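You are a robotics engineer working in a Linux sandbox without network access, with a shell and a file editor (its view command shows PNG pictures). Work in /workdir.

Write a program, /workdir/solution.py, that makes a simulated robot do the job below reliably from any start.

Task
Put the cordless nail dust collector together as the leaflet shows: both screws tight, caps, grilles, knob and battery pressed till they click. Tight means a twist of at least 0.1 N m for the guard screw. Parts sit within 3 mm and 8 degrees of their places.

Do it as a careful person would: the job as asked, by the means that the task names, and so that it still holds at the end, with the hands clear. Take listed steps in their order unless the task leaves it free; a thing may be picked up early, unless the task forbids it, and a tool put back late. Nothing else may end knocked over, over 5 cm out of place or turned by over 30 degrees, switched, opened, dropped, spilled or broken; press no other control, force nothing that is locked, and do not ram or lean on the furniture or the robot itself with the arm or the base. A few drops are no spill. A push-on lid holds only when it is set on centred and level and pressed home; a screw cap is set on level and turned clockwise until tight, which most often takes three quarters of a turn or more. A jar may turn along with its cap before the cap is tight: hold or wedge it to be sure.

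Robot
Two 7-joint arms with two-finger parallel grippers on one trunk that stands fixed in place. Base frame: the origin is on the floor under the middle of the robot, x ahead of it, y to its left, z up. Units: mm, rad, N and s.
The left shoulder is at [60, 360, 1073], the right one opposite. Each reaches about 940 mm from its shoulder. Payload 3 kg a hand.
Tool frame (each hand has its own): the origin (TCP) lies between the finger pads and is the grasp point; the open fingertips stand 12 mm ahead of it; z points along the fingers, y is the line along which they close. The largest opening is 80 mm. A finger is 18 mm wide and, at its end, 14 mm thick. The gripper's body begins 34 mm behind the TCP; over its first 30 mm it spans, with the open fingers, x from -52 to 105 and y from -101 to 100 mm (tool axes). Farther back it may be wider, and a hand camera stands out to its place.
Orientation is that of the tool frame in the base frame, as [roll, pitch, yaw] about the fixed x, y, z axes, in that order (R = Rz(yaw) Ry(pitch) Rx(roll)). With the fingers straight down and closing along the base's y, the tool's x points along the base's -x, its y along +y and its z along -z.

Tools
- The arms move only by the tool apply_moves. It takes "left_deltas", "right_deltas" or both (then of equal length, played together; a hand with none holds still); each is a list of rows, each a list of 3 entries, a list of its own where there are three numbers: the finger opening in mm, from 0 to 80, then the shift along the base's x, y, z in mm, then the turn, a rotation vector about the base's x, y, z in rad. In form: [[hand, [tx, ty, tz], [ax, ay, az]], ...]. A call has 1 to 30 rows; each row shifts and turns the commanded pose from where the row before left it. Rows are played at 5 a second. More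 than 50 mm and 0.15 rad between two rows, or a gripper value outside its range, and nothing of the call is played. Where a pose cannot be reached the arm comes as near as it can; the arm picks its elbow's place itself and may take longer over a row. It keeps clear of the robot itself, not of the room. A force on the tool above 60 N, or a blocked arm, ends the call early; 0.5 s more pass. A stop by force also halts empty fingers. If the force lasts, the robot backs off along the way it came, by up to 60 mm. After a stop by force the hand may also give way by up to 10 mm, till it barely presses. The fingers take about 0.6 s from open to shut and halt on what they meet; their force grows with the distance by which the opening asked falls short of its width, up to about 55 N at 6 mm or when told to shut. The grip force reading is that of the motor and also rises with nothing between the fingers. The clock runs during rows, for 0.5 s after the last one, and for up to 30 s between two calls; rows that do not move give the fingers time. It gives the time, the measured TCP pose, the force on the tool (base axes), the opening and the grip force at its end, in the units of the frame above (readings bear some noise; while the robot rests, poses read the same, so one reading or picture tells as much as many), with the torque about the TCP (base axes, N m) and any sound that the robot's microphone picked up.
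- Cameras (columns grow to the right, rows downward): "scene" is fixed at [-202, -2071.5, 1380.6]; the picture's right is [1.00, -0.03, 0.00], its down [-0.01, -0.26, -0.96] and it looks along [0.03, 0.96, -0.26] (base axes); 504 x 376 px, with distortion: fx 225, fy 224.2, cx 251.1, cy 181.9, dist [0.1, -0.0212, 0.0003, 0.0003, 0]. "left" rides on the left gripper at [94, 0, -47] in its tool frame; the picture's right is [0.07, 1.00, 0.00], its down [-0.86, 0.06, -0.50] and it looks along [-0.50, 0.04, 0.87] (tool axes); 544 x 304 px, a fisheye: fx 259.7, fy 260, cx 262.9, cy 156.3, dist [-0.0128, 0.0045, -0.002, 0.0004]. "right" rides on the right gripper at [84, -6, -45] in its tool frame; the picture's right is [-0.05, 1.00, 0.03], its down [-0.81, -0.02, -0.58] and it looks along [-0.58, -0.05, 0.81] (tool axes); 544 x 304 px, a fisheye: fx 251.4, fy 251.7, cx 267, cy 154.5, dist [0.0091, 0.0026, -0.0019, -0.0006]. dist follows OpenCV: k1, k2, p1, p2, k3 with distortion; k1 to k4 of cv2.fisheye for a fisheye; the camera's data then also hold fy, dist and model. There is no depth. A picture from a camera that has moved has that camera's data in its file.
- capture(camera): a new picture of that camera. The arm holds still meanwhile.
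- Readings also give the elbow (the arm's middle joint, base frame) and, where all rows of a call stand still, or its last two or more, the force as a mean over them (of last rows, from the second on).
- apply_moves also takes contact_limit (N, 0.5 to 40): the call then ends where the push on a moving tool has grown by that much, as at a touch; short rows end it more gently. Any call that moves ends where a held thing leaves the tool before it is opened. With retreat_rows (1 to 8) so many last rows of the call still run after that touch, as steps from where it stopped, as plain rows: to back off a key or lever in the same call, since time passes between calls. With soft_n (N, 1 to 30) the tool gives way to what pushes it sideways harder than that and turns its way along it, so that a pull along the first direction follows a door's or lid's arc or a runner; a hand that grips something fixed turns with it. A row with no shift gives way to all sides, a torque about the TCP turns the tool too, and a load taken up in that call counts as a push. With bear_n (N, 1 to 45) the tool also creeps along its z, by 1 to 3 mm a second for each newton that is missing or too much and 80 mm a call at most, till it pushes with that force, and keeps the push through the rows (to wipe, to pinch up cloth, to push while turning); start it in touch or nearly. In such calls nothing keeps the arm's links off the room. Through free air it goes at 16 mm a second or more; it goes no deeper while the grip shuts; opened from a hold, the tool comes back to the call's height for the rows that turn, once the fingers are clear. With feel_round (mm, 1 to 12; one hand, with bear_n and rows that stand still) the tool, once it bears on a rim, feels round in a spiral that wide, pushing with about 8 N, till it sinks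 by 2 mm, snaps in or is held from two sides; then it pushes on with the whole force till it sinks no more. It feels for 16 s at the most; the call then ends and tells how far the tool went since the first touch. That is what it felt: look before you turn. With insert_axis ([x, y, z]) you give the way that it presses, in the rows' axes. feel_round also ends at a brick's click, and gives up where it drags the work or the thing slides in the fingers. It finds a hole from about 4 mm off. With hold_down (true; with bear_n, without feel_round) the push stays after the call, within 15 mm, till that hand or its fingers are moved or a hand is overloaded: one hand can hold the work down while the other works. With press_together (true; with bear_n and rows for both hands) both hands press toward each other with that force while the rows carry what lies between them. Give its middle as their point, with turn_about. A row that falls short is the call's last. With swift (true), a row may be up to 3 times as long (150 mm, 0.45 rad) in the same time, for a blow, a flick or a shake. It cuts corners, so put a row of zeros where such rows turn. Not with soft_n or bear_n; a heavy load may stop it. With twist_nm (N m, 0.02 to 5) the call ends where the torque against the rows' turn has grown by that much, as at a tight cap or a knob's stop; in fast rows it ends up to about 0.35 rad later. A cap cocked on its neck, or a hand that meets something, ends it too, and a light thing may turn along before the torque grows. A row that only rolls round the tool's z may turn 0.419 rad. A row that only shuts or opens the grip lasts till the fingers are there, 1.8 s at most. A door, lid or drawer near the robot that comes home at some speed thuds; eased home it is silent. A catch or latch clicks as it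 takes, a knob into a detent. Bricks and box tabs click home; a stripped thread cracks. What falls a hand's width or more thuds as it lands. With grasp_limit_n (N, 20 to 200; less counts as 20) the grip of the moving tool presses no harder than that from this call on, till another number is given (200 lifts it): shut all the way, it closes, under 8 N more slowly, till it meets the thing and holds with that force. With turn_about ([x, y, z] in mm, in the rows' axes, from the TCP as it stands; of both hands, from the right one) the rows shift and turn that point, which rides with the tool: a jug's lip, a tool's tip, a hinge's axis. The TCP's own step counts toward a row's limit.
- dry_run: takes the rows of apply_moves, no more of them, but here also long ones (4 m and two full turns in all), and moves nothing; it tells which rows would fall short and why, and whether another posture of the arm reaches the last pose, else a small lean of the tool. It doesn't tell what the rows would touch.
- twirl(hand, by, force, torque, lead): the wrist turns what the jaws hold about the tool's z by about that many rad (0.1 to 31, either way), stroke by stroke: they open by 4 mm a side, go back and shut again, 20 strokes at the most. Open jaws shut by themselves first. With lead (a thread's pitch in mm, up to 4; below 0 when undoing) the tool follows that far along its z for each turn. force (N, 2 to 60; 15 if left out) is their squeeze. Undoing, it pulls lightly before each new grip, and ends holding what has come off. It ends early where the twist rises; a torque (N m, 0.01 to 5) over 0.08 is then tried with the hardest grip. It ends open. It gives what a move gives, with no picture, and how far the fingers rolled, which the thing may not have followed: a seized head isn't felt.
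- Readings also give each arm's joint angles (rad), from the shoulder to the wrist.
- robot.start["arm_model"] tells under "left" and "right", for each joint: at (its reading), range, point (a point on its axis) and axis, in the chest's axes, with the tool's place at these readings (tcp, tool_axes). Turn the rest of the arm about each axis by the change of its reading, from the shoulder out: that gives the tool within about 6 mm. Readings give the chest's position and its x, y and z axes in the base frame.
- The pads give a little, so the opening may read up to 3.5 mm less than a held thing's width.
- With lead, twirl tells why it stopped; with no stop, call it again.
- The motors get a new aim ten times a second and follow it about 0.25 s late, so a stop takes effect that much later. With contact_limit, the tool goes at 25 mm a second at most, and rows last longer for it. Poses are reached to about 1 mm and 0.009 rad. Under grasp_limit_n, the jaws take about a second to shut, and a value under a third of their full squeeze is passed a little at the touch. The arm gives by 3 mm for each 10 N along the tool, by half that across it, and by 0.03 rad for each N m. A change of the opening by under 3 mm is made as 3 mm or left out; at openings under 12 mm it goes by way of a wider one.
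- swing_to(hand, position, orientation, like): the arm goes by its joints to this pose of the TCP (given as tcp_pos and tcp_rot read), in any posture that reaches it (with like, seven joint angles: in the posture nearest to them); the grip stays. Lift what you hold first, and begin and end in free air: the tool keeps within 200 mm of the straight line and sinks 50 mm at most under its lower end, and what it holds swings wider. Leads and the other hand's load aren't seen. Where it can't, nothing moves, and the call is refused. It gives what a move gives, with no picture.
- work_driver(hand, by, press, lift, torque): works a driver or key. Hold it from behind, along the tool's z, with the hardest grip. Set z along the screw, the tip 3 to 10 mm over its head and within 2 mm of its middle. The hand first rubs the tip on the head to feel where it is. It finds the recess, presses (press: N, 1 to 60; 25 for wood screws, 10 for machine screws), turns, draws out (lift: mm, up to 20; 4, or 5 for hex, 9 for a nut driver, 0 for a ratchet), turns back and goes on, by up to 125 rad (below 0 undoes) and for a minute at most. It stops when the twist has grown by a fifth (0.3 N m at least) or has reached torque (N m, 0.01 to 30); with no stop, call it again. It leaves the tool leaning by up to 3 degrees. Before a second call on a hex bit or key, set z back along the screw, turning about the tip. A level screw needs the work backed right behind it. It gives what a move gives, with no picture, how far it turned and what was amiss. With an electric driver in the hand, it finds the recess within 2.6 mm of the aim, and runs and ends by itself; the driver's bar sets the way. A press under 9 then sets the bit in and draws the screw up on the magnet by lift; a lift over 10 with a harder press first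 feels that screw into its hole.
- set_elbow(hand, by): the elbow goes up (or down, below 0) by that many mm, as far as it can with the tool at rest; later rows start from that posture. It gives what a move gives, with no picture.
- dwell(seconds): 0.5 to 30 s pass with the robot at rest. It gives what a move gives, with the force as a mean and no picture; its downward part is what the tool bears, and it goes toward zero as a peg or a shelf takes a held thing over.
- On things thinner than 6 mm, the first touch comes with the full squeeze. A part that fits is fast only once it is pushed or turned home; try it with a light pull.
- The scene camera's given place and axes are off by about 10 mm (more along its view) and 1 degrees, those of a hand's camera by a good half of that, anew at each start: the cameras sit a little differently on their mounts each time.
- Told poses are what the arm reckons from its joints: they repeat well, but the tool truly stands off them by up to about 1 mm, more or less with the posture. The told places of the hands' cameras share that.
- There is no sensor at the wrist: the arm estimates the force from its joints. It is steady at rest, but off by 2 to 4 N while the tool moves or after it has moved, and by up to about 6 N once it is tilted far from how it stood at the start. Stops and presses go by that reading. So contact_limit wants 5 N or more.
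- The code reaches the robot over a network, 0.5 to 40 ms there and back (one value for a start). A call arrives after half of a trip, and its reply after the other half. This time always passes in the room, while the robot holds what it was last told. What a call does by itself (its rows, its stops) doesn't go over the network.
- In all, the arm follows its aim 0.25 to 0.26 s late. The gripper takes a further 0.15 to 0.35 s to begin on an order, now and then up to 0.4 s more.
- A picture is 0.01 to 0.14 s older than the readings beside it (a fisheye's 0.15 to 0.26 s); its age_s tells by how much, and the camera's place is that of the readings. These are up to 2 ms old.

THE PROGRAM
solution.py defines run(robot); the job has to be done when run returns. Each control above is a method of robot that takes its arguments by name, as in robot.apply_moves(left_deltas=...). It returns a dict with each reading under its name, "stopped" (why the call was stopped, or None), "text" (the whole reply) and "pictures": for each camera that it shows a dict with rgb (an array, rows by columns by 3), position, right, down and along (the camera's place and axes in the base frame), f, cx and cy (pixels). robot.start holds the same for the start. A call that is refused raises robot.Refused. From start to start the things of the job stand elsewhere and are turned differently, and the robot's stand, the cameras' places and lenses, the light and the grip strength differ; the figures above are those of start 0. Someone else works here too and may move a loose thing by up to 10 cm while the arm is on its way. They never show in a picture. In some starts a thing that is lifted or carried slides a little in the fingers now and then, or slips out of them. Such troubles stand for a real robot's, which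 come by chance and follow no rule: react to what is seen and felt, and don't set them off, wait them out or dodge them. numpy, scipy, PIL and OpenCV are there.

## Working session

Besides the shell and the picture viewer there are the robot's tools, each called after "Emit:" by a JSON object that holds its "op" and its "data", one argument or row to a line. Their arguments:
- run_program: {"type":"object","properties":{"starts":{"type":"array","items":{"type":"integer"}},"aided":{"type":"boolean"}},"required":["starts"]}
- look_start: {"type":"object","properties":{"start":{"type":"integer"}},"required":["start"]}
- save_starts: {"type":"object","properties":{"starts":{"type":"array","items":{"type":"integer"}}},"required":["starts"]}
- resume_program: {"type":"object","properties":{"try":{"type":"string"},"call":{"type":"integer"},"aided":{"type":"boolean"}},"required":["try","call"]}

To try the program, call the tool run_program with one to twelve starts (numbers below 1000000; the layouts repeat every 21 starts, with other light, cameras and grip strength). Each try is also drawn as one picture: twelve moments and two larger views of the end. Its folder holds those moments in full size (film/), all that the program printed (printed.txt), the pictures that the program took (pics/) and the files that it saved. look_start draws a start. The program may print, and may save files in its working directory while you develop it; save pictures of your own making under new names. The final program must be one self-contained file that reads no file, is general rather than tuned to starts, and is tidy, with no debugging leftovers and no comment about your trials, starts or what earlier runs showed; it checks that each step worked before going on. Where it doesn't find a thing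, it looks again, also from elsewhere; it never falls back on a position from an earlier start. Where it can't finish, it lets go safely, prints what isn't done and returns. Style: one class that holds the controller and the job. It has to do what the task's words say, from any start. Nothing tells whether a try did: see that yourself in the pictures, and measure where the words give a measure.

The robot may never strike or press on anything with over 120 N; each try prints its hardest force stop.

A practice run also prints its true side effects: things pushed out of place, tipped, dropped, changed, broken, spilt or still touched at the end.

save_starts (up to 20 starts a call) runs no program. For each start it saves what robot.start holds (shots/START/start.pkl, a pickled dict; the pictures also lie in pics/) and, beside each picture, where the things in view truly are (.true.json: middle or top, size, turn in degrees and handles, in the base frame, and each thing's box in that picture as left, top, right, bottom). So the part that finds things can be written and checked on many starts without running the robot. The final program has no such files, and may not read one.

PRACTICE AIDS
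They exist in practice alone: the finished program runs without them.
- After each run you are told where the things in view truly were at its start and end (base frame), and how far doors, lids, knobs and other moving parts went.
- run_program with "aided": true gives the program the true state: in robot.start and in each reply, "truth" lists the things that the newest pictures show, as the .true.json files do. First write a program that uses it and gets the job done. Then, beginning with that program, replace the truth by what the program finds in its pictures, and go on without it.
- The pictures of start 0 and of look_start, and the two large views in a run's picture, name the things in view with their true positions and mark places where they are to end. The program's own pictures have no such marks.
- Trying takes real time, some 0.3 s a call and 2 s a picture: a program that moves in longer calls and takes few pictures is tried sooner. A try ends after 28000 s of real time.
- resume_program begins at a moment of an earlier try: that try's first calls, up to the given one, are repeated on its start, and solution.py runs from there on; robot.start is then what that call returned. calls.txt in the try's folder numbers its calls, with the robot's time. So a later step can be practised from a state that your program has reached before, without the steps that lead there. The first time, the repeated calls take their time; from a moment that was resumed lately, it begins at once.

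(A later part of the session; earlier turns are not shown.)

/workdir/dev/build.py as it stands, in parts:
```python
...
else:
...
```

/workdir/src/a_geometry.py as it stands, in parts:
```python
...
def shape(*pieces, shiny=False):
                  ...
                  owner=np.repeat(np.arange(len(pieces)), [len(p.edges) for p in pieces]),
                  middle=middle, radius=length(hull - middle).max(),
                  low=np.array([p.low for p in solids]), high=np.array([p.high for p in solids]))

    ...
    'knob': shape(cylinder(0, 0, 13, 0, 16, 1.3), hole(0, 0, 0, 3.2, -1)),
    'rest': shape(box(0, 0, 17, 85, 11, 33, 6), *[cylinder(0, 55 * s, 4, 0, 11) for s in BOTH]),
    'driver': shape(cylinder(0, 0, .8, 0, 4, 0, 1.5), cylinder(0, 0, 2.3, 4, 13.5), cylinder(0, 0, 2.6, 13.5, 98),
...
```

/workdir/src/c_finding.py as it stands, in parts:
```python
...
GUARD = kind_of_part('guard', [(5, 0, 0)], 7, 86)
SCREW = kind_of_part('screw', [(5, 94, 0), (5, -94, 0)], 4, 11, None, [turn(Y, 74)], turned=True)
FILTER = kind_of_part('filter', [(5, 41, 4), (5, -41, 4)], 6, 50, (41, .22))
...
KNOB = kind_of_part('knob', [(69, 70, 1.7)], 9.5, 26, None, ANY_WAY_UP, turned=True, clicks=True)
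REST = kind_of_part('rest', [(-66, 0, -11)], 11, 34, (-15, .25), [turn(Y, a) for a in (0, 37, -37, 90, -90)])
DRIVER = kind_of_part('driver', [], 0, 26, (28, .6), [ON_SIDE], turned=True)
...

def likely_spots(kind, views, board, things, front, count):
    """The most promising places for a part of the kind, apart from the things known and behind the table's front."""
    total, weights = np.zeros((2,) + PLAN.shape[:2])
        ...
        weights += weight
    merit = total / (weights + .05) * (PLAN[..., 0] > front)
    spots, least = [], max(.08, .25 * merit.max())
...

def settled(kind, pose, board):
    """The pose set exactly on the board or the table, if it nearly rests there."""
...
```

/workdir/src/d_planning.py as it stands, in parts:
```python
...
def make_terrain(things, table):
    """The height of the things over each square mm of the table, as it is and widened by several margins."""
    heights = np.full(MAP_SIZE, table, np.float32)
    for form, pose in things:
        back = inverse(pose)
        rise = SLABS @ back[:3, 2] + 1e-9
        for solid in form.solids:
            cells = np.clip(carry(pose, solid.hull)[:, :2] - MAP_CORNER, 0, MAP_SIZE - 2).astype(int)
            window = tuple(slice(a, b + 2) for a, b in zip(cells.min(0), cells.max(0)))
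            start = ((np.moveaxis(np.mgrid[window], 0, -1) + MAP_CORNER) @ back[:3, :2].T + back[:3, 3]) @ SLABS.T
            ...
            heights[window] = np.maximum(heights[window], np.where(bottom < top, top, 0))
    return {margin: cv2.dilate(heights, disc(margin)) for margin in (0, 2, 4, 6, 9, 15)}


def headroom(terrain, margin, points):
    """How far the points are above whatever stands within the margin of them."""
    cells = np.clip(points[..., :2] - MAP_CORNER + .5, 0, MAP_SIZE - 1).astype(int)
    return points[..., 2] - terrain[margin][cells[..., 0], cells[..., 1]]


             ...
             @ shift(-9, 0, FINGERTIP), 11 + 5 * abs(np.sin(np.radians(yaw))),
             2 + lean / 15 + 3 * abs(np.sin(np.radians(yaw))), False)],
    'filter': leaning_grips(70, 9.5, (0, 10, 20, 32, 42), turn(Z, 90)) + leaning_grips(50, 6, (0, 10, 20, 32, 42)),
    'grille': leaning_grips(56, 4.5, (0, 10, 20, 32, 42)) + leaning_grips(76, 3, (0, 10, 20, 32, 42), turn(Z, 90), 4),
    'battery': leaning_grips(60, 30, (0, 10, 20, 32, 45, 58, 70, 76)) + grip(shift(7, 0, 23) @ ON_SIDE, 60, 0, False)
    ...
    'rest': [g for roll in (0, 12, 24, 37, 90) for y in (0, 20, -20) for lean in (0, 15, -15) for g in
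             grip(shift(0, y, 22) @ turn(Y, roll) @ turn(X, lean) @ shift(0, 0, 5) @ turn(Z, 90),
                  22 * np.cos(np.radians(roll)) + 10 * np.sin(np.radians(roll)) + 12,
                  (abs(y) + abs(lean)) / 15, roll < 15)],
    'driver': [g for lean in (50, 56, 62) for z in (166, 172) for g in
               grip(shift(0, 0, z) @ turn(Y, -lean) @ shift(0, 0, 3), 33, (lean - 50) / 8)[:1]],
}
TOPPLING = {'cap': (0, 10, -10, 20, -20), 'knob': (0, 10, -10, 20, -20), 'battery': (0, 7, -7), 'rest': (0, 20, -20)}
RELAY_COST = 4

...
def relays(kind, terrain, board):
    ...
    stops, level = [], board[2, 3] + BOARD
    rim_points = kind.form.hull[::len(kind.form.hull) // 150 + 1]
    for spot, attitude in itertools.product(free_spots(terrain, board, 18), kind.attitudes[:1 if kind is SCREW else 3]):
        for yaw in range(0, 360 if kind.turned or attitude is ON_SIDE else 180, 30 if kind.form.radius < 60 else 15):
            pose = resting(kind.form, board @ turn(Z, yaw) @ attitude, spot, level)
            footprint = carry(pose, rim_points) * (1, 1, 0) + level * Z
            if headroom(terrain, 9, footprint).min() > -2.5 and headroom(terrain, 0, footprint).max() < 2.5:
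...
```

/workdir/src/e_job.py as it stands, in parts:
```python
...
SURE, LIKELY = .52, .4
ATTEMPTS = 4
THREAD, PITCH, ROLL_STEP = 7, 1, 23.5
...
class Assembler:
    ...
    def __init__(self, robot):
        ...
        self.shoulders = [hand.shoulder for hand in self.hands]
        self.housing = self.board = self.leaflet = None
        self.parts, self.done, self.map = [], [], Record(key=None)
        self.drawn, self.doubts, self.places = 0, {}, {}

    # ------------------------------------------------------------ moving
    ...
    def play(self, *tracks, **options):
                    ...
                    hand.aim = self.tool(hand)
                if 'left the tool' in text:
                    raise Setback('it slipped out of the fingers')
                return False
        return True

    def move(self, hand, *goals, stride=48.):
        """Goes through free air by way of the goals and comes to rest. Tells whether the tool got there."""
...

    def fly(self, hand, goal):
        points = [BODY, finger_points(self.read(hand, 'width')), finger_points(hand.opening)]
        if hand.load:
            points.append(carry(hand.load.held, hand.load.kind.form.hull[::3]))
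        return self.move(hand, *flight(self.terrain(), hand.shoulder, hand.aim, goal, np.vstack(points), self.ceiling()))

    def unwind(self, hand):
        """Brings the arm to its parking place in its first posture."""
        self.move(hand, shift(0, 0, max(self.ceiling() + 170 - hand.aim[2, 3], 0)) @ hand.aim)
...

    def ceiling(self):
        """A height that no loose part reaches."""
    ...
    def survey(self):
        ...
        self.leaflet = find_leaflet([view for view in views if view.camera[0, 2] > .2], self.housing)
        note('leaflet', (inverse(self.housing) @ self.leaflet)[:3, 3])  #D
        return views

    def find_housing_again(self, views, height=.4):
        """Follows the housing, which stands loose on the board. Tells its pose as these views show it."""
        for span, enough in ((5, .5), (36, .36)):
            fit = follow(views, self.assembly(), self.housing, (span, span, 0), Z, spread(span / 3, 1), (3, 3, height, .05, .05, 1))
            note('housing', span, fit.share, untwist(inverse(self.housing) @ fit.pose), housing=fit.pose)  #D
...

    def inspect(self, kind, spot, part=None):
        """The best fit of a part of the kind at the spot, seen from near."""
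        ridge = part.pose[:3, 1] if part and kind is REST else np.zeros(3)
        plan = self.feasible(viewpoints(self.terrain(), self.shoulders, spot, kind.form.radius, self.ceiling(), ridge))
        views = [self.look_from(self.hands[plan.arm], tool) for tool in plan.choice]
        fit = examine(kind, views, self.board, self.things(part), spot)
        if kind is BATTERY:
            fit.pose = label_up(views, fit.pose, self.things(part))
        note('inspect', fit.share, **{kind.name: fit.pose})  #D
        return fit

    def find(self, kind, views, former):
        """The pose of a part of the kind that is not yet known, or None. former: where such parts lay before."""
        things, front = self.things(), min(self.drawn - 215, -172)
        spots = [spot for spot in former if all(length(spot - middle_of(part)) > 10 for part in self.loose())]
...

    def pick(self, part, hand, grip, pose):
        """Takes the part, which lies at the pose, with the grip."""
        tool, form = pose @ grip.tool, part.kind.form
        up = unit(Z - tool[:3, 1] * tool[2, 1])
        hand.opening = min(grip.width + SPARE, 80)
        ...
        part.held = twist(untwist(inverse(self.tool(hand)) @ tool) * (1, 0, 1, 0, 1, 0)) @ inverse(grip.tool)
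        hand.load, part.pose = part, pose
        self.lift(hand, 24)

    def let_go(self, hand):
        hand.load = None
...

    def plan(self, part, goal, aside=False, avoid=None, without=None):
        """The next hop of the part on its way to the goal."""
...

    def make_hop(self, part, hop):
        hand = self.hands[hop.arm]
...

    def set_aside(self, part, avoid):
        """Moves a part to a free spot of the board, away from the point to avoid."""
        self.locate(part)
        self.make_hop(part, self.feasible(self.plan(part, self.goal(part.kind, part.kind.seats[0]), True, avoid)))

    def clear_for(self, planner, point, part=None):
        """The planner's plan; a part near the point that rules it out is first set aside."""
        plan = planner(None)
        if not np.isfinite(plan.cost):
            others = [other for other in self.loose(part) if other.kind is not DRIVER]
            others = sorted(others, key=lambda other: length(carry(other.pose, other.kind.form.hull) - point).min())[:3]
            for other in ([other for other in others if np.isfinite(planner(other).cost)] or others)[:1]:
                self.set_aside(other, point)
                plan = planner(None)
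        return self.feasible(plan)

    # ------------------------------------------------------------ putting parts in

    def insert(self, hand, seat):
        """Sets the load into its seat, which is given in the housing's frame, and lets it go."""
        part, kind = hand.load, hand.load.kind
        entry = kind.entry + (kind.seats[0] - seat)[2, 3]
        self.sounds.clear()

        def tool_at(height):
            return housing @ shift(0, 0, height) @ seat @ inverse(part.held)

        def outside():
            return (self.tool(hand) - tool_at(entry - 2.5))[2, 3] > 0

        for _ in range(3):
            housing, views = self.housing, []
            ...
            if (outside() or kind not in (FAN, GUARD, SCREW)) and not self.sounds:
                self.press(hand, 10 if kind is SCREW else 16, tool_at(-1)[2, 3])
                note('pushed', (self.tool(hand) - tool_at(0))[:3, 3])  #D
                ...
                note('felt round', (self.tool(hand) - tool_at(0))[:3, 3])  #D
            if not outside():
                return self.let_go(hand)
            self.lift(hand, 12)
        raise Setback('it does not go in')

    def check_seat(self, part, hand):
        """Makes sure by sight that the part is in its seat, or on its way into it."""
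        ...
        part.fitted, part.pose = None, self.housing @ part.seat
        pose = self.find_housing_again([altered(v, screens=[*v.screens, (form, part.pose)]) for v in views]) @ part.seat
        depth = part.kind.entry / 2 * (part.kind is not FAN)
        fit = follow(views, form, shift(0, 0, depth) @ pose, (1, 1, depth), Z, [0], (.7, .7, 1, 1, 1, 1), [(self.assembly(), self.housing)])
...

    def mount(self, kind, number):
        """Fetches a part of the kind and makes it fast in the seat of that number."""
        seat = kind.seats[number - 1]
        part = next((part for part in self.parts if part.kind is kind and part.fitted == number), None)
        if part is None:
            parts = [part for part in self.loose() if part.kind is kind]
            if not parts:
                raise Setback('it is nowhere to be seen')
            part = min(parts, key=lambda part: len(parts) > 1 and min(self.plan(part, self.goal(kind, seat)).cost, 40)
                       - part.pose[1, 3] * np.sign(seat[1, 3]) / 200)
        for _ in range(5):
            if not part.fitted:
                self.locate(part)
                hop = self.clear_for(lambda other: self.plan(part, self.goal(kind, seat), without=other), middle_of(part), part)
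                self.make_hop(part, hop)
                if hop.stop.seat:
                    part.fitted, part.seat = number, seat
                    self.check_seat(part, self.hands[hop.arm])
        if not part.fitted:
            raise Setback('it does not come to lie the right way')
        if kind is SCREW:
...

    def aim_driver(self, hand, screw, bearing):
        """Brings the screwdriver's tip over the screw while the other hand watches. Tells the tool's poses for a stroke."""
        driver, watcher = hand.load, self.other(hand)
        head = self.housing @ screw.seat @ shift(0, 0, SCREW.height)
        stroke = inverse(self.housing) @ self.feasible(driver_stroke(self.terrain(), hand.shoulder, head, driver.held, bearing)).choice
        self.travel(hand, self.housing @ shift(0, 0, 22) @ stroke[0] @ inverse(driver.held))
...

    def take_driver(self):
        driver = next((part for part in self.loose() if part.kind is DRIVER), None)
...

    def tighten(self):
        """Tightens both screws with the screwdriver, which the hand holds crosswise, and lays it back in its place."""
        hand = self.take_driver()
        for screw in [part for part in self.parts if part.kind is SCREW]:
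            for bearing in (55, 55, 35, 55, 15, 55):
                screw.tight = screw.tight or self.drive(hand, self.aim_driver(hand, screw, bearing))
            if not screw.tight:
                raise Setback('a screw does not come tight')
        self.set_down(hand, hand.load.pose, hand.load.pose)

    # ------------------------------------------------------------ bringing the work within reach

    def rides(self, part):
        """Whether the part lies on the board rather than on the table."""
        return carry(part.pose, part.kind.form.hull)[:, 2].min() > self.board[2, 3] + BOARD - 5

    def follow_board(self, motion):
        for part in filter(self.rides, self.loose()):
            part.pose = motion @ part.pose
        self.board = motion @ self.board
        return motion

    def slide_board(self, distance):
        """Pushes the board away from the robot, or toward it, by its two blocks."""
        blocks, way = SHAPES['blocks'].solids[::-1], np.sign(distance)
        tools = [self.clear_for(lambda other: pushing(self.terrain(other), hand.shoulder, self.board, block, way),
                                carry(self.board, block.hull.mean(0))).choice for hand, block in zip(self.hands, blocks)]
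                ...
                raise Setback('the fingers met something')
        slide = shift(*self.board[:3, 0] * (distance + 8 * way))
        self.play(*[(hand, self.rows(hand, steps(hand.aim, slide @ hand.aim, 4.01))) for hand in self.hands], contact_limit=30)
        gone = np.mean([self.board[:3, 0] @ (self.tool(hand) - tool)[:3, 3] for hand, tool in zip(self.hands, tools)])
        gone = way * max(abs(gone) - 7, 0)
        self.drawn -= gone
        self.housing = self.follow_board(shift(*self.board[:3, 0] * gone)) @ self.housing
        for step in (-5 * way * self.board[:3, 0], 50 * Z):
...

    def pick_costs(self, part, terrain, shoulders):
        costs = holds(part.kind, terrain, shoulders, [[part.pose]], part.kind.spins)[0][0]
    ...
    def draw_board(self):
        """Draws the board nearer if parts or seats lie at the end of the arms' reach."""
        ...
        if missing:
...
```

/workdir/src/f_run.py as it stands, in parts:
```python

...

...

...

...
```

```bash
cd /workdir && cp -r src /tmp/src_037 && cat > /tmp/e1.py <<'E'
exec(open('/workdir/dev/ed.py').read())
sub('a', "box(0, 0, 17, 85, 11, 33, 6), *[cylinder(0, 55 * s, 4, 0, 11)", "box(0, 0, 17, 85, 9, 33, 6), *[cylinder(0, 55 * s, 4, 0, 9)",
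"""                  middle=middle, radius=length(hull - middle).max(),
""", """                  middle=middle, radius=length(hull - middle).max(), sparse=hull[::len(hull) // 200 + 1],
                  balance=np.average([p.hull.mean(0) for p in solids], 0, [np.ptp(p.hull, axis=0).prod() for p in solids]),
""")
method('b','follow','''
def follow(views, form, pose, spans, angles, freedom, screens=()):
    """Fits a shape that may have moved by the spans, and turned about the vertical by one of the angles."""
    middle, near = carry(pose, form.middle), np.minimum(spans, 36)
    poses = [shift(*middle + place) @ turn(Z, angle) @ shift(*-middle) @ pose
             for angle in angles for place in lattice(*[spread(span, 70) for span in spans])]
    shifts = lattice(*[spread(span, max(near.max() / 24, .5)) for span in near])
    return best_fit(views, form, [pose] + sweep(views, form, poses, shifts, 2, screens), freedom, screens=screens)
''')
sub('c', "[(-66, 0, -11)], 11, 34,", "[(-66, 0, -9)], 9, 34,",
"11, None, [turn(Y, 74)], turned=True)", "11, None, (turn(Y, 74), UPSIDE_DOWN), turned=True)",
'''def likely_spots(kind, views, board, things, front, count):
    """The most promising places for a part of the kind, apart from the things known and behind the table's front."""''',
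'''def likely_spots(kind, views, board, things, area, count):
    """The most promising places for a part of the kind within an area of the plan, apart from the things known."""''',
"(PLAN[..., 0] > front)", "area")
method('c','grounds','''
def lies(form, attitude, yaws, terrain, spot):
    """The poses in which the shape comes to rest near the spot when it is let down in the attitude."""
    around = spread(form.radius + 16, 3)
    count = 6 * (np.ptp(headroom(terrain, 0, spot + lattice(around, around, [0]))) > 3)
    angles = np.minimum(9, 800 / np.ptp(carry(attitude, form.hull), axis=0)[1::-1])
    tilts = np.array([twist([0, 0, 0, *steps * angles, 0]) for steps in lattice(spread(count, 1), spread(count, 1))])
    places, found = spot + lattice(spread(16, 8), spread(16, 8), [0]), {}
    for yaw in yaws:
        poses = turn(Z, yaw) @ tilts @ attitude @ shift(*-form.middle)
        falls = headroom(terrain, 0, carry_each(poses, form.sparse)[:, None] + places[:, None]).min(-1)
        for place, lowest in enumerate((carry_each(poses, form.balance[None])[..., 2] - falls).argmin(0)):
            for tilt in (lowest, len(tilts) // 2):
                found[yaw, tilt, round(falls[tilt, place] / 4)] = shift(*spot - falls[tilt, place] * Z) @ poses[tilt]
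    return list(found.values())
''')
method('c','play_of','')
method('c','examine','''
def examine(kind, views, board, things, terrain, spot, span):
    """The best fit of a part of the kind within the span of the spot, over all the ways in which it can lie."""
    form, views = kind.form, best_views(views, spot + 12 * Z * (not kind.small), 5, things)
    for view in views:
        colours(view, board, things)
    things, fits = nearby(things, spot, form.radius + 60), []
    if form.shiny:
        metal = [thing for thing in things if thing[0] is DRIVER.form]
        beside = [thing for thing in things if not hidden(*thing, spot, spot[None] - 50 * Z).any()]
        views = [altered(v, glint=v.glint * (cover(v, metal, 11) + cover(v, beside, 2) == 0)) for v in views]
    shifts = lattice(*[spread(span, .6 + .018 * form.radius)] * 2, [0])
    freedom = (4, 4, .7, .5, .5, 10) if kind.small else (4, 4, 3, 5, 5, 6)
    for attitude in kind.attitudes if views else []:
        yaws = np.arange(0, 360 if kind.turned else 180, min(15, 300 / form.radius))
        poses = lies(form, attitude, [0] if kind.turned and abs(attitude[2, 2]) > .99 else yaws, terrain, spot)
        if form.radius > 60:
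            poses = sorted(poses, key=lambda pose: -purity(kind, views[:2], pose))[:16 + len(poses) // 12]
        fits.append(best_fit(views, form, sweep(views[:3], form, poses, shifts, 2 + len(poses) // 60, things), freedom, screens=things))
    fits = [fit for fit in fits if purity(kind, views[:3], fit.pose) > (.12 if kind is DRIVER else .3)]
    return max(fits, key=lambda fit: fit.evidence, default=Record(pose=shift(*spot), share=0, evidence=-np.inf))
''')
sub('d', '''    """The height of the things over each square mm of the table, as it is and widened by several margins."""''',
'''    """The height of the things over each square mm of the table, as it is and widened by several margins.

    A further layer tells how bad each place is for something to fall on.
    """''',
'''    return {margin: cv2.dilate(heights, disc(margin)) for margin in (0, 2, 4, 6, 9, 15)}
''','''    relief = heights - np.float32(table + BOARD - TABLE)
    hazard = cv2.blur(np.clip(relief / 15, 0, 1), (30, 30)) + cv2.blur(np.clip(-relief, 0, 4), (80, 80))
    return {'hazard': hazard, **{margin: cv2.dilate(heights, disc(margin)) for margin in (0, 2, 4, 6, 9, 15)}}


def beneath(layer, points):
    cells = np.clip(points[..., :2] - MAP_CORNER + .5, 0, MAP_SIZE - 1).astype(int)
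    return layer[cells[..., 0], cells[..., 1]]
''','''    cells = np.clip(points[..., :2] - MAP_CORNER + .5, 0, MAP_SIZE - 1).astype(int)
    return points[..., 2] - terrain[margin][cells[..., 0], cells[..., 1]]
''','''    return points[..., 2] - beneath(terrain[margin], points)
''',
"""             2 + lean / 15 + 3 * abs(np.sin(np.radians(yaw))), False)],
""","""             2 + lean / 15 + 3 * abs(np.sin(np.radians(yaw))), False)]
    + leaning_grips(11, .8, (0, 15, 26, 38, 48), shift(0, 0, 15) @ UPSIDE_DOWN),
""",
"grip(shift(0, y, 22) @", "grip(shift(0, y, 21) @", "+ 10 * np.sin(np.radians(roll))", "+ 12 * np.sin(np.radians(roll))",
"""33, (lean - 50) / 8)[:1]],
""","""33, (lean - 50) / 8)[:1]]
    + [g for lean in (70, 90, 110) for z, width in ((114, 27), (150, 32), (170, 33)) for g in
       grip(shift(0, 0, z) @ turn(Y, -lean) @ shift(0, 0, 5), width, (abs(lean - 90) + abs(z - 150)) / 20, False)],
""",
"'rest': (0, 20, -20)}", "'rest': (0, 20, -20),\n            'screw': (0, 30, 40)}",
"""    rim_points = kind.form.hull[::len(kind.form.hull) // 150 + 1]
""", "", "carry(pose, rim_points)", "carry(pose, kind.form.sparse)")
method('d','flight','''
def flight(terrain, shoulder, start, goal, points, load, floor):
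    """Poses that take the points of the hand and of its load up, over the floor and all things, and down to the goal.

    A load stays low, and over the bare board where it can.
    """
    tools = route(shoulder, start, goal)
    bows = lattice(spread(90, 30), spread(90, 30), [0])[:, None] * np.sin(np.linspace(0, np.pi, len(tools)))[:, None]
    hazards = beneath(terrain['hazard'], carry_each(tools, load) + bows[:, :, None]).sum(-1) / max(len(load), 1)
    costs = length(bows).max(1) / 15 + dot(hazards[:, 1:] + .15, length(np.diff(tools[:, :3, 3] + bows, axis=1)))
    apart = np.abs(np.subtract.outer(*[np.arange(len(tools))] * 2))
    for bow in bows[[*costs.argsort(), len(bows) // 2]]:
        way = tools.copy()
        way[:, :3, 3] += bow
        swept = carry_each(way, np.vstack([points, load]))
        room = np.minimum(headroom(terrain, 15, swept) - 14, swept[..., 2] - floor).min(1)
        room[[0, -1]] = np.minimum(room[[0, -1]], 0 if len(load) else np.inf)
        needed = (way[:, 2, 3] - room - 9 * np.maximum(apart - (3 if len(load) else 6), 0)).max(1)
        way[:, 2, 3] = needed if len(load) else np.maximum(way[:, 2, 3], needed)
        if np.isfinite(strain(terrain, shoulder, way[4:-1:4])).all():
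            break
    return [way[0]] * int(way[0, 2, 3] > start[2, 3]) + [*way[::4], way[-1], goal]
''')
E
python3 /tmp/e1.py && cat > /tmp/e2.py <<'E'
exec(open('/workdir/dev/ed.py').read())
sub('e', "ATTEMPTS = 4", "ATTEMPTS = 6",
"""        self.housing = self.board = self.leaflet = None
        self.parts, self.done, self.map = [], [], Record(key=None)
        self.drawn, self.doubts, self.places = 0, {}, {}
""","""        self.housing = self.board = self.leaflet = None
        self.parts, self.done, self.doubts, self.places, self.map = [], [], {}, {}, Record(key=None)
""",
"""                if 'left the tool' in text:
                    raise Setback('it slipped out of the fingers')
                return False
""","""                if 'left the tool' in text:
                    self.lose(tracks[0][0])
                return False
""",
"""    def move(self, hand, *goals, stride=48.):""","""    def lose(self, hand):
        \"\"\"Notes about where the hand's load has fallen.\"\"\"
        part, hand.load = hand.load, None
        if part:
            pose = self.tool(hand) @ part.held
            part.pose = shift(0, 0, 5 - headroom(self.terrain(part), 0, carry(pose, part.kind.form.middle))) @ pose
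        raise Setback('it slipped out of the fingers')

    def move(self, hand, *goals, stride=48.):""",
"""    def ceiling(self):""", """    def bare_board(self):
        return make_terrain([(SHAPES['board'], self.board)], self.board[2, 3] + TABLE)

    def drawn(self):
        \"\"\"How far the board has been drawn toward the robot.\"\"\"
        return (inverse(self.board) @ self.places['board'])[0, 3]

    def ceiling(self):""",
"""        note('leaflet', (inverse(self.housing) @ self.leaflet)[:3, 3])  #D
        return views
""","""        note('leaflet', (inverse(self.housing) @ self.leaflet)[:3, 3])  #D
        self.places['board'] = self.board
        self.take_stock(views)
""",
"((5, .5), (36, .36)):", "((5, .5), (36, .36), (105, .45)):",
"(span, span, 0), Z, spread(span / 3, 1),", "(span, span, 0), spread(min(span / 3, 16), 1),",
"""        pose = self.find_housing_again([altered(v, screens=[*v.screens, (form, part.pose)]) for v in views]) @ part.seat
""","""        pose = self.find_housing_again([altered(v, screens=[*v.screens, (form, part.pose)]) for v in views]) @ part.seat
""",
"10 if kind is SCREW else 16", "10 if kind is SCREW else 24 if kind is FILTER else 16",
"if d + self.drawn < 95", "if d + self.drawn() < 95 or not d")
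method('e','fly','''
    def fly(self, hand, goal):
        points = np.vstack([BODY, finger_points(self.read(hand, 'width')), finger_points(hand.opening)])
        load, floor, stride = np.zeros((0, 3)), self.ceiling(), 48
        if hand.load:
            load, floor, stride = carry(hand.load.held, hand.load.kind.form.sparse), self.board[2, 3] + BOARD + 27, 25
        return self.move(hand, *flight(self.terrain(), hand.shoulder, hand.aim, goal, points, load, floor), stride=stride)
''')
method('e','inspect','''
    def inspect(self, kind, spot, part=None):
        """The best fit of a part of the kind at the spot, seen from near, with the views that were taken."""
        ridge = part.pose[:3, 1] if part and kind is REST else np.zeros(3)
        plan = self.feasible(viewpoints(self.terrain(), self.shoulders, spot, kind.form.radius, self.ceiling(), ridge))
        views, things = [self.look_from(self.hands[plan.arm], tool) for tool in plan.choice], self.things(part)
        fit = examine(kind, views, self.board, things, self.bare_board(), spot, 9 if kind.small else 20)
        if fit.share < SURE + .08:
            fit = max(fit, examine(kind, views, self.board, things, self.terrain(part), spot, 20), key=lambda f: f.evidence)
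        if kind is BATTERY:
            fit.pose = label_up(views, fit.pose, things)
        note('inspect', fit.share, **{kind.name: fit.pose})  #D
        return altered(fit, views=views)
''')
method('e','find','''
    def spots_below(self, kind, views, count):
        return likely_spots(kind, views, self.board, self.things(), PLAN[..., 0] > min(self.drawn() - 215, -172), count)

    def spots_on_housing(self, kind, views, count):
        others = self.things()[1:] + [(kind.form, self.housing @ p.seat) for p in self.parts if p.kind is kind and p.fitted]
        area = (np.abs(PLAN[..., :2]) < (100, 140)).all(-1)
        return likely_spots(kind, views, self.housing @ shift(0, 0, -BOARD), others, area, count)

    def glance(self, kind, views, former):
        """The pose of a new part of the kind, if the views show one plainly. former: where such parts were before."""
        spots, terrain = [] if kind.form.shiny else former + self.spots_below(kind, views, 6 if kind.small else 2), self.bare_board()
        fits = [examine(kind, views, self.board, self.things(), terrain, spot, 9 if kind.small else 20) for spot in spots]
        fits = sorted(fits, key=lambda fit: -fit.evidence)
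        note('find', kind, *[f.share for f in fits], *[versus(kind.name, f.pose, sum((v.truth for v in views), [])) for f in fits[:1]])  #D
        return fits[0].pose if fits and fits[0].share > SURE else None

    def search(self, kind, views, former):
        """The pose of a new part of the kind, if a close look at the likely spots finds one."""
        best, tried = Record(pose=None, share=LIKELY), []
        while best.share < SURE and len(tried) < (9 if kind.small else 4):
            lists = [former] + [spots(kind, views, len(tried) + 3) for spots in (self.spots_below, self.spots_on_housing)]
            ranking = [(rank + handicap + min([length(spot - old) / 50 for old in former] + [4]), spot)
                       for spots, handicap in zip(lists, (0, 0, 2 if former else 7)) for rank, spot in enumerate(spots)
                       if all(length(spot - old) > 12 for old in tried)]
            if not ranking:
                break
            tried.append(min(ranking, key=lambda entry: entry[0])[1])
            with suppress(Setback):
                fit = self.inspect(kind, tried[-1])
                best, views = max(best, fit, key=lambda fit: fit.share), views + fit.views
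        return best.pose
''')
method('e','take_stock','''
    def missing(self):
        return [kind for kind in SEARCH_ORDER if sum(part.kind is kind for part in self.parts) < max(len(kind.seats), 1)]

    def take_stock(self, views):
        """Finds all loose parts: first those in plain sight, then those that take a search."""
        former, self.parts = self.loose(), [part for part in self.parts if part.fitted]
        for finder in (self.glance, self.search):
            for kind in SEARCH_ORDER:
                while any(kind is other for other in self.missing()):
                    pose = finder(kind, views, [middle_of(old) for old in former if old.kind is kind and all(
                        length(middle_of(old) - middle_of(part)) > 10 for part in self.loose() if part.kind is kind)])
                    if pose is None:
                        break
                    self.parts.append(Record(kind=kind, pose=settled(kind, pose, self.board), fitted=None, tight=False))

    def available(self, kind):
        parts = [part for part in self.loose() if part.kind is kind]
        if not parts:
            raise Setback(f'a {kind.name} is nowhere to be seen')
        return parts
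''')
sub('e','''    def pick(self, part, hand, grip, pose):
        """Takes the part, which lies at the pose, with the grip."""
        tool, form = pose @ grip.tool, part.kind.form
''','''    def pick(self, part, hop):
        """Takes the part as the hop says. Tells the hand."""
        hand, grip, pose = self.hands[hop.arm], hop.grip, hop.start
        tool, form = pose @ grip.tool, part.kind.form
        self.doubts[part.kind.name][hop.arm, hop.way] += 1
''','''        hand.load, part.pose = part, pose
        self.lift(hand, 24)
''','''        hand.load, part.pose = part, pose
        self.lift(hand, 24)
        return hand
''','''    def plan(self, part, goal, aside''','''    def put_down(self, hand, wanted):
        """Sets the load down at the wanted pose if the hand can, or else on a free spot."""
        kind, terrain = hand.load.kind, self.terrain()
        options = [(landing @ spin, s) for s in [stop(wanted)] + relays(kind, terrain, self.board)
                   for landing in s.landings for spin in kind.spins[::len(kind.spins) // 2]]
        landings = np.array([landing for landing, _ in options])
        costs = appraise(terrain, [hand.shoulder], landings @ inverse(hand.load.held), np.full(len(options), self.read(hand, 'width')),
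                         carry_each(landings, kind.form.hull)[..., 2].min(1) - 3)
        landing, place = self.feasible(cheapest(costs + [2 * s.cost for _, s in options], options)).choice
        self.set_down(hand, landing, place.pose)

    def plan(self, part, goal, aside''')
method('e','make_hop','')
method('e','set_aside','''
    def set_aside(self, part, avoid):
        """Moves a part to a free spot of the board, away from the point to avoid."""
        self.locate(part)
        hop = self.feasible(self.plan(part, self.goal(part.kind, part.kind.seats[0]), True, avoid))
        self.set_down(self.pick(part, hop), hop.end, hop.stop.pose)
''')
method('e','clear_for','''
    def clear_for(self, planner, point, part=None):
        """The planner's plan; a part near the point that rules it out is first set aside."""
        def distance(other):
            return length(carry(other.pose, other.kind.form.hull) - point).min()

        plan = planner(None)
        if not np.isfinite(plan.cost):
            others = sorted((other for other in self.loose(part) if other.kind is not DRIVER), key=distance)[:3]
            culprits = [other for other in others if np.isfinite(planner(other).cost)]
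            for other in (culprits or [other for other in others if distance(other) < 60])[:1]:
                self.set_aside(other, point)
                plan = planner(None)
        return self.feasible(plan)

    def fetch(self, part, goal):
        """Takes the part with a grip that leads to the goal, regripping as needed. Tells the hand and the landing."""
        for _ in range(5):
            self.locate(part)
            hop = self.clear_for(lambda other: self.plan(part, goal, without=other), carry(part.pose, part.kind.form.balance), part)
            hand = self.pick(part, hop)
            if hop.stop is goal:
                return hand, hop.end
            self.set_down(hand, hop.end, hop.stop.pose)
        raise Setback('it does not come to lie the right way')
''')
method('e','check_seat','''
    def sits_in(self, part, seat):
        """Whether the part lies in the seat, or on its way into it."""
        kind, pose = part.kind, inverse(self.housing @ seat) @ part.pose
        return (length(pose[:2, 3]) < 3 and pose[2, 3] < kind.entry + 1.5 and angle_between(pose[:3, 2], Z) < 12
                and (kind.turned or abs(pose[1, 0]) < .1))

    def check_seat(self, part, hand, seat):
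        """Looks whether the part that the hand has just let go is in the seat."""
        view, form, depth = self.look(hand), part.kind.form, part.kind.entry / 2
        part.pose = self.find_housing_again([altered(view, screens=[*view.screens, (form, self.housing @ seat)])]) @ seat
        fit = follow([view], form, shift(0, 0, depth) @ part.pose, (1, 1, depth), [0], (.7, .7, 1, 1, 1, 1), self.things()[:1])
        note('seated', fit.share, int(fit.extent), untwist(inverse(part.pose) @ fit.pose), **{part.kind.name: part.pose})  #D
        part.pose = fit.pose
        if fit.extent > 20 and (fit.share < .25 or not self.sits_in(part, seat)):
            raise Setback('it is not in its seat')
''')
method('e','mount','''
    def mount(self, kind, number):
        """Fetches a part of the kind and makes it fast in the seat of that number."""
        seat = kind.seats[number - 1]
        part = next((part for part in self.parts if part.kind is kind
                     and (part.fitted == number or not part.fitted and self.sits_in(part, seat))), None)
        if part is None:
            parts, goal = self.available(kind), self.goal(kind, seat)
            part = min(parts, key=lambda part: len(parts) > 1 and min(self.plan(part, goal).cost, 40)
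                       - middle_of(part) @ (0, np.sign(seat[1, 3]) / 200, .3))
            hand, landing = self.fetch(part, goal)
            self.insert(hand, levelled(inverse(self.housing) @ landing))
            self.check_seat(part, hand, seat)
        if not part.fitted:
            part.fitted, part.seat = number, seat
        if kind is SCREW:
            self.run_down(part)
        elif kind is not FAN:
            self.press_home(part)
''')
sub('e','''            if not outside():
                return self.let_go(hand)
''','''            if not outside():
                part.pose = housing @ seat
                return self.let_go(hand)
''','''        head = self.housing @ screw.seat @ shift(0, 0, SCREW.height)
        stroke =''','''        head = self.head_of(screw)
        stroke =''','''    def aim_driver(self''','''    def head_of(self, screw):
        return self.housing @ screw.seat @ shift(0, 0, SCREW.height)

    def aim_driver(self''')
method('e','take_driver','')
method('e','tighten','''
    def tighten(self):
        """Tightens both screws with the screwdriver, which the hand holds crosswise."""
        driver, slack = self.available(DRIVER)[0], [part for part in self.parts if part.kind is SCREW and not part.tight]
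        if 'driver' not in self.places:
            self.locate(driver)
            self.places['driver'] = driver.pose
        if slack:
            hand = self.fetch(driver, stop(self.head_of(slack[0]), seat=True))[0]
            for screw in slack:
                for bearing in (55, 55, 35, 55, 15, 55):
                    screw.tight = screw.tight or self.drive(hand, self.aim_driver(hand, screw, bearing))
                if not screw.tight:
                    raise Setback('a screw does not come tight')
            self.put_down(hand, self.places['driver'])

    def lay_back_driver(self):
        """Makes sure that the screwdriver lies where it lay."""
        driver, place = self.available(DRIVER)[0], self.places['driver']
        for _ in range(3):
            self.locate(driver)
            if length(middle_of(driver) - carry(place, DRIVER.form.middle)) < 22 and angle_between(driver.pose[:3, 2], place[:3, 2]) < 16:
                return
            self.set_down(*self.fetch(driver, stop(place)), place)
        raise Setback('the screwdriver does not stay in its place')
''')
sub('e','''        slide = shift(*self.board[:3, 0] * (distance + 8 * way))
        self.play(*[(hand, self.rows(hand, steps(hand.aim, slide @ hand.aim, 4.01))) for hand in self.hands], contact_limit=30)
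        gone = np.mean([self.board[:3, 0] @ (self.tool(hand) - tool)[:3, 3] for hand, tool in zip(self.hands, tools)])
        gone = way * max(abs(gone) - 7, 0)
        self.drawn -= gone
''','''        before, gone, whole = -np.inf, 0, abs(distance) + 8
        while before + 1.5 < gone < whole - 7:
            slides = [shift(*self.board[:3, 0] * way * d) for d in np.arange(gone + 4, whole + 2, 4)]
            self.play(*[(hand, self.rows(hand, slides @ tool)) for hand, tool in zip(self.hands, tools)], contact_limit=40)
            before, gone = gone, np.mean([length((self.tool(hand) - tool)[:2, 3]) for hand, tool in zip(self.hands, tools)])
        gone = way * max(gone - 7, 0)
''','''    def pick_costs(self''','''    def push_board_back(self):
        if abs(self.drawn()) > 12:
            self.slide_board(self.drawn())

    def pick_costs(self''','''        missing = [kind.name for kind in PARTS if sum(part.kind is kind for part in self.parts) < len(kind.seats)]
        if missing:
            raise Setback(f'a {missing[0]} is nowhere to be seen')
''','''        for kind in self.missing():
            raise Setback(f'a {kind.name} is nowhere to be seen')
''')
open('/workdir/src/f_run.py','w').write('''
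    # ------------------------------------------------------------ the job

    def empty_hands(self):
        """Puts whatever a hand holds back where it was taken, or else on a free spot."""
        for hand in self.hands:
            with suppress(Setback, self.robot.Refused):
                if hand.load and self.read(hand, 'width') < 4:
                    self.lose(hand)
                if hand.load:
                    self.put_down(hand, hand.load.pose)
            with suppress(Setback):
                if hand.load:
                    self.lower(hand, 300)
                    self.let_go(hand)

    def persist(self, step, *arguments):
        """Does a step; after a setback, takes a new look at everything and tries again."""
        for attempt in range(ATTEMPTS):
            try:
                if attempt and self.places:
                    self.look_again()
                return step(*arguments)
            except (Setback, self.robot.Refused) as setback:
                note('SETBACK', setback)  #D
                reason = setback
                self.empty_hands()
        raise Setback(reason)

    def work_through(self, tasks):
        for number, (name, *step) in enumerate(tasks):
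            if name in self.done: continue  #D
            checkpoint(self, name)  #D
            try:
                self.doubts.clear()
                self.persist(*step)
            except Setback as setback:
                return print(f'Stopped because {setback}. Not done:', ', '.join(task[0] for task in tasks[number:]))
            self.done.append(name)  #D

    def work(self):
        tasks = [('find the parts', self.survey), ('draw the board nearer', self.draw_board), ('make room', self.free_hemmed_parts)]
        for kind in PARTS:
            tasks += [(f'fit {kind.name} {number + 1}', self.mount, kind, number + 1) for number in range(len(kind.seats))]
            if kind is SCREW:
                tasks += [('tighten the screws', self.tighten), ('lay the screwdriver back', self.lay_back_driver)]
        self.work_through(tasks)
        if self.places:
            self.work_through([('push the board back', self.push_board_back)])
        self.work_through([(f'take the {hand.name} hand away', self.park, hand) for hand in self.hands])


def run(robot):
    Assembler(robot).work()
''')
sub('e',"self.parts, self.done, self.doubts, self.places, self.map = [], [], {}, {}, Record(key=None)\n","self.parts, self.doubts, self.places, self.map = [], {}, {}, Record(key=None)\n        self.done = []  #D\n")
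E
python3 /tmp/e2.py && python3 dev/build.py && cat dev/t23.py
```

```text
1892 lines
"""offline: take_stock on survey views, then dry planning of the whole job"""
exec(open('/workdir/dev/off.py').read())
import io
SC=undump('dev/screws.pk')
for n in map(int,sys.argv[1:]):
    d,V,a=surveyed(n); a.drawn=0; a.doubts={}; a.done=[]; DEV.log=io.StringIO(); T=truths(V); t0=time.time(); out=[]
    def inspect(kind,spot,part=None):
        out.append('?'+kind.name[:3])
        for m,c,z,vs,t,st in SC:
            if m==n and kind is SCREW and length((c-spot)[:2])<12: out[-1]+='+'; f=examine(SCREW,[unpack(v) for v in vs],a.board,a.things(),spot); f.share=max(f.share,.6); return f
        return Record(share=0,pose=None)
    a.inspect=inspect; a.take_stock(V)
    for p in a.parts:
        t=min([t for t in T if t['name']==NAMES[p.kind.name]],key=lambda t:length(middle_of(p)-t['centre']))
        if length(middle_of(p)-t['centre'])>5: out.append('BAD '+versus(p.kind.name,p.pose,T))
    print(n,len(a.parts),'%.0fs'%(time.time()-t0),*out); dump(state(a),'dev/stock%d.pk'%n)
    if os.environ.get('V'): print(DEV.log.getvalue())
show(tile([],1))
```

```bash
cd /workdir && python3 - <<'E'
exec(open('/workdir/dev/ed.py').read())
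sub('e','''            fit = max(fit, examine(kind, views, self.board, things, self.terrain(part), spot, 20), key=lambda f: f.evidence)
''','''            taken = [p.fitted for p in self.parts if p.kind is kind]
            seats = [self.housing @ seat for number, seat in enumerate(kind.seats, 1) if number not in taken]
            fit = max(fit, examine(kind, views, self.board, things, self.terrain(part), spot, 20),
                      *[fit_in_seat(kind, views, seat, things) for seat in seats if length((seat[:3, 3] - spot)[:2]) < 20],
                      key=lambda fit: fit.evidence)
''','''        view, form, depth = self.look(hand), part.kind.form, part.kind.entry / 2
''','''        view, form = self.look(hand), part.kind.form
''',"follow([view], form, shift(0, 0, depth) @ part.pose, (1, 1, depth), [0], (.7, .7, 1, 1, 1, 1), self.things()[:1])","fit_in_seat(part.kind, [view], part.pose, self.things()[:1])")
sub('c','''def settled(''','''def fit_in_seat(kind, views, seat, things):
    """The fit of a part that is in the seat, or on its way into it."""
    depth = kind.entry / 2
    return follow(views, kind.form, shift(0, 0, depth) @ seat, (1, 1, depth), [0], (.7, .7, 1, 1, 1, 1), things)


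def settled(''')
s=open('dev/t23.py').read()
s=s.replace("a.drawn=0;","a.places={'board':a.board};").replace("f=examine(SCREW,[unpack(v) for v in vs],a.board,a.things(),spot); f.share=max(f.share,.6); return f","vs=[unpack(v) for v in vs]; f=examine(SCREW,vs,a.board,a.things(),a.bare_board(),spot,9); out[-1]+='%.2f/%.0f'%(f.share,angle_between(f.pose[:3,2],Z)); f.share=max(f.share,.6); f.views=vs; return f").replace("pose=None)","pose=None,views=[])")
open('dev/t23.py','w').write(s)
E
time dev/par.sh dev/t23.py
```

```text
bash: dev/par.sh: Permission denied

real	0m0.001s
user	0m0.001s
sys	0m0.000s
```

```bash
cd /workdir && time bash dev/par.sh dev/t23.py 2>&1 | cut -c1-250
```

```text
1 15 67s ?scr+0.73/74 ?scr ?scr+0.51/74
2 15 79s ?scr+0.75/74 ?scr+0.49/74
3 15 51s ?scr+0.75/74 ?scr+0.81/74
4 15 53s ?scr+0.55/74 ?scr+0.52/74
5 15 54s ?scr+0.84/74 ?scr+0.80/74
6 15 54s ?scr+0.80/74 ?scr+0.63/74
7 15 55s ?scr+0.62/74 ?scr+0.81/74
13 15 69s ?scr+0.66/74 ?scr+0.47/74
15 15 63s ?scr+0.71/74 ?scr+0.67/74 BAD driver@[ 677. -326.  733.] err[-1.13  2.47 -5.11] t87/0
16 15 54s ?scr ?scr+0.81/180 ?scr ?scr+0.76/74
20 15 58s ?scr+0.76/74 ?scr ?scr+0.76/83
real	5m59.804s
user	10m48.695s
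sys	0m6.780s
```

```bash
cd /workdir && cat > /tmp/t.py <<'E'
exec(open('/workdir/dev/off.py').read())
SC=undump('dev/screws.pk'); ims=[]; A={}
for m,c,z,vs,t,st in SC:
    a=A.setdefault(m,restore('dev/stock%d.pk'%m)) if os.path.exists('dev/stock%d.pk'%m) else None
    if a is None: continue
    vs=[unpack(v) for v in vs]; th=a.things(*[p for p in a.parts if p.kind is SCREW]); r=[]
    for att in (turn(Y,74),UPSIDE_DOWN):
        SCREW.attitudes=[att]; r.append(examine(SCREW,vs,a.board,th,a.bare_board(),np.array(c,float),9))
    print(m,'%.2f %.2f'%(r[0].share,r[1].share), t['tilt'] if isinstance(t,dict) else '',end=' | ')
    if r[1].share>r[0].share-.08: ims+=[overlay(v,SCREW.form,f.pose,170,text=str(m)) for f in r for v in vs[:2]]
show(tile(ims[:24],8))
E
python3 /tmp/t.py; export OMP_NUM_THREADS=1 OPENBLAS_NUM_THREADS=1; OUT=/tmp/x.png python3 -m cProfile -s tottime dev/t23.py 4 | head -22 | cut -c1-130
```

```text
4 15 59s ?scr+0.55/74 ?scr+0.52/74
         13188135 function calls (13171827 primitive calls) in 59.482 seconds

   Ordered by: internal time

   ncalls  tottime  percall  cumtime  percall filename:lineno(function)
   349936    9.523    0.000    9.523    0.000 {method 'reduce' of 'numpy.ufunc' objects}
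     1521    9.218    0.006   13.895    0.009 <string>:737(beneath)
       58    7.467    0.129   23.884    0.412 <string>:613(lies)
    82663    4.282    0.000    4.282    0.000 _methods.py:98(_clip)
   144152    3.039    0.000    6.647    0.000 <string>:251(project)
    14350    2.138    0.000    2.138    0.000 {remap}
     5878    2.000    0.000    5.242    0.001 <string>:602(purity)
   364281    1.644    0.000    1.677    0.000 <string>:52(carry)
    12329    1.609    0.000    1.609    0.000 {dilate}
     1521    1.279    0.001   15.173    0.010 <string>:742(headroom)
   144152    1.088    0.000    1.417    0.000 _polynomial_impl.py:711(polyval)
       17    0.997    0.059   10.891    0.641 <string>:570(likely_spots)
    12013    0.925    0.000    1.188    0.000 <string>:541(likeness)
    39125    0.877    0.000    2.328    0.000 <string>:162(hidden)
      624    0.853    0.001    0.853    0.001 {GaussianBlur}
       16    0.830    0.052    2.866    0.179 <string>:716(make_terrain)Traceback (most recent call last):
  File "/tmp/t.py", line 4, in <module>
    a=A.setdefault(m,restore('dev/stock%d.pk'%m)) if os.path.exists('dev/stock%d.pk'%m) else None
                     ~~~~~~~^^^^^^^^^^^^^^^^^^^^
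  File "<string>", line 1889, in restore
  File "<string>", line 1848, in undump
AttributeError: Can't get attribute 'inspect' on <module '__main__' from '/tmp/t.py'>
```

View /workdir/v/a.png

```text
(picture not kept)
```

```bash
cd /workdir && python3 - <<'E'
exec(open('/workdir/dev/ed.py').read())
method('d','beneath','''
def cells(points):
    x, y = ((points[..., axis] - (MAP_CORNER[axis] - .5)).astype(int) for axis in (0, 1))
    return x * MAP_SIZE[1] + y
''')
sub('d',"beneath(terrain[margin], points)","terrain[margin].take(cells(points), mode='clip')",
"beneath(terrain['hazard'], carry_each(tools, load) + bows[:, :, None])","terrain['hazard'].take(cells(carry_each(tools, load) + bows[:, :, None]), mode='clip')",
"            cells = np.clip(carry(pose, solid.hull)","            corners = np.clip(carry(pose, solid.hull)","zip(cells.min(0), cells.max(0))","zip(corners.min(0), corners.max(0))")
sub('c',"places, found = spot + lattice(spread(16, 8), spread(16, 8), [0]), {}","places, found = cells(spot + lattice(spread(16, 8), spread(16, 8), [0])) - cells(spot), {}",
"""        falls = headroom(terrain, 0, carry_each(poses, form.sparse)[:, None] + places[:, None]).min(-1)
""","""        points = spot + carry_each(poses, form.sparse)[:, None]
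        falls = (np.float32(points[..., 2]) - terrain[0].take(cells(points) + places[:, None], mode='clip')).min(-1)
""")
s=open('dev/t23.py').read().replace("a.take_stock(V)","a.take_stock(V); del a.inspect"); open('dev/t23.py','w').write(s)
E
sed -i '1a inspect=0' /tmp/t.py; python3 /tmp/t.py; export OMP_NUM_THREADS=1 OPENBLAS_NUM_THREADS=1; OUT=/tmp/x.png python3 -m cProfile -s cumtime dev/t23.py 4 | grep -E "^4|lies|purity|likely_sp|sweep|best_fit|make_terr" | cut -c1-130
```

```text
1 0.50 0.38 74 | 1 0.73 0.54 74 | 2 0.72 0.49 74 | 2 0.47 0.43 74 | 3 0.75 0.51 74 | 3 0.82 0.74 74 | 4 15 33s ?scr+0.55/74 ?scr+0.52/74
       58    0.014    0.000    9.854    0.170 <string>:363(sweep)
       17    0.859    0.051    9.579    0.563 <string>:570(likely_spots)
     5878    1.805    0.000    4.742    0.001 <string>:602(purity)
       58    0.000    0.000    3.786    0.065 <string>:426(best_fit)
       16    0.887    0.055    2.728    0.171 <string>:717(make_terrain)
       58    0.898    0.015    2.251    0.039 <string>:613(lies)
492382/491066    0.043    0.000    0.044    0.000 {built-in method builtins.len}Traceback (most recent call last):
  File "/tmp/t.py", line 5, in <module>
    a=A.setdefault(m,restore('dev/stock%d.pk'%m)) if os.path.exists('dev/stock%d.pk'%m) else None
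                     ~~~~~~~^^^^^^^^^^^^^^^^^^^^
  File "<string>", line 1890, in restore
  File "<string>", line 1849, in undump
EOFError: Ran out of input
```

View /workdir/v/a.png

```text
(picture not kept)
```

```bash
cd /workdir && bash dev/par.sh dev/t23.py 2>&1 | cut -c1-250 | grep -c " 15 "; python3 /tmp/t.py
```

```text
11
1 0.50 0.38 74 | 1 0.73 0.54 74 | 2 0.72 0.49 74 | 2 0.47 0.43 74 | 3 0.75 0.51 74 | 3 0.82 0.74 74 | 4 0.55 0.38 74 | 4 0.52 0.34 74 | 5 0.80 0.78 74 | 5 0.84 0.65 74 | 6 0.80 0.65 74 | 6 0.63 0.44 74 | 7 0.61 0.39 74 | 7 0.82 0.58 74 | 13 0.47 0.28 74 | 13 0.68 0.47 74 | 15 0.71 0.53 74 | 15 0.67 0.56 74 | 16 0.78 0.81 74 | 16 0.76 0.56 74 | 20 0.75 0.61 74 | 20 0.76 0.65 74 | 
```

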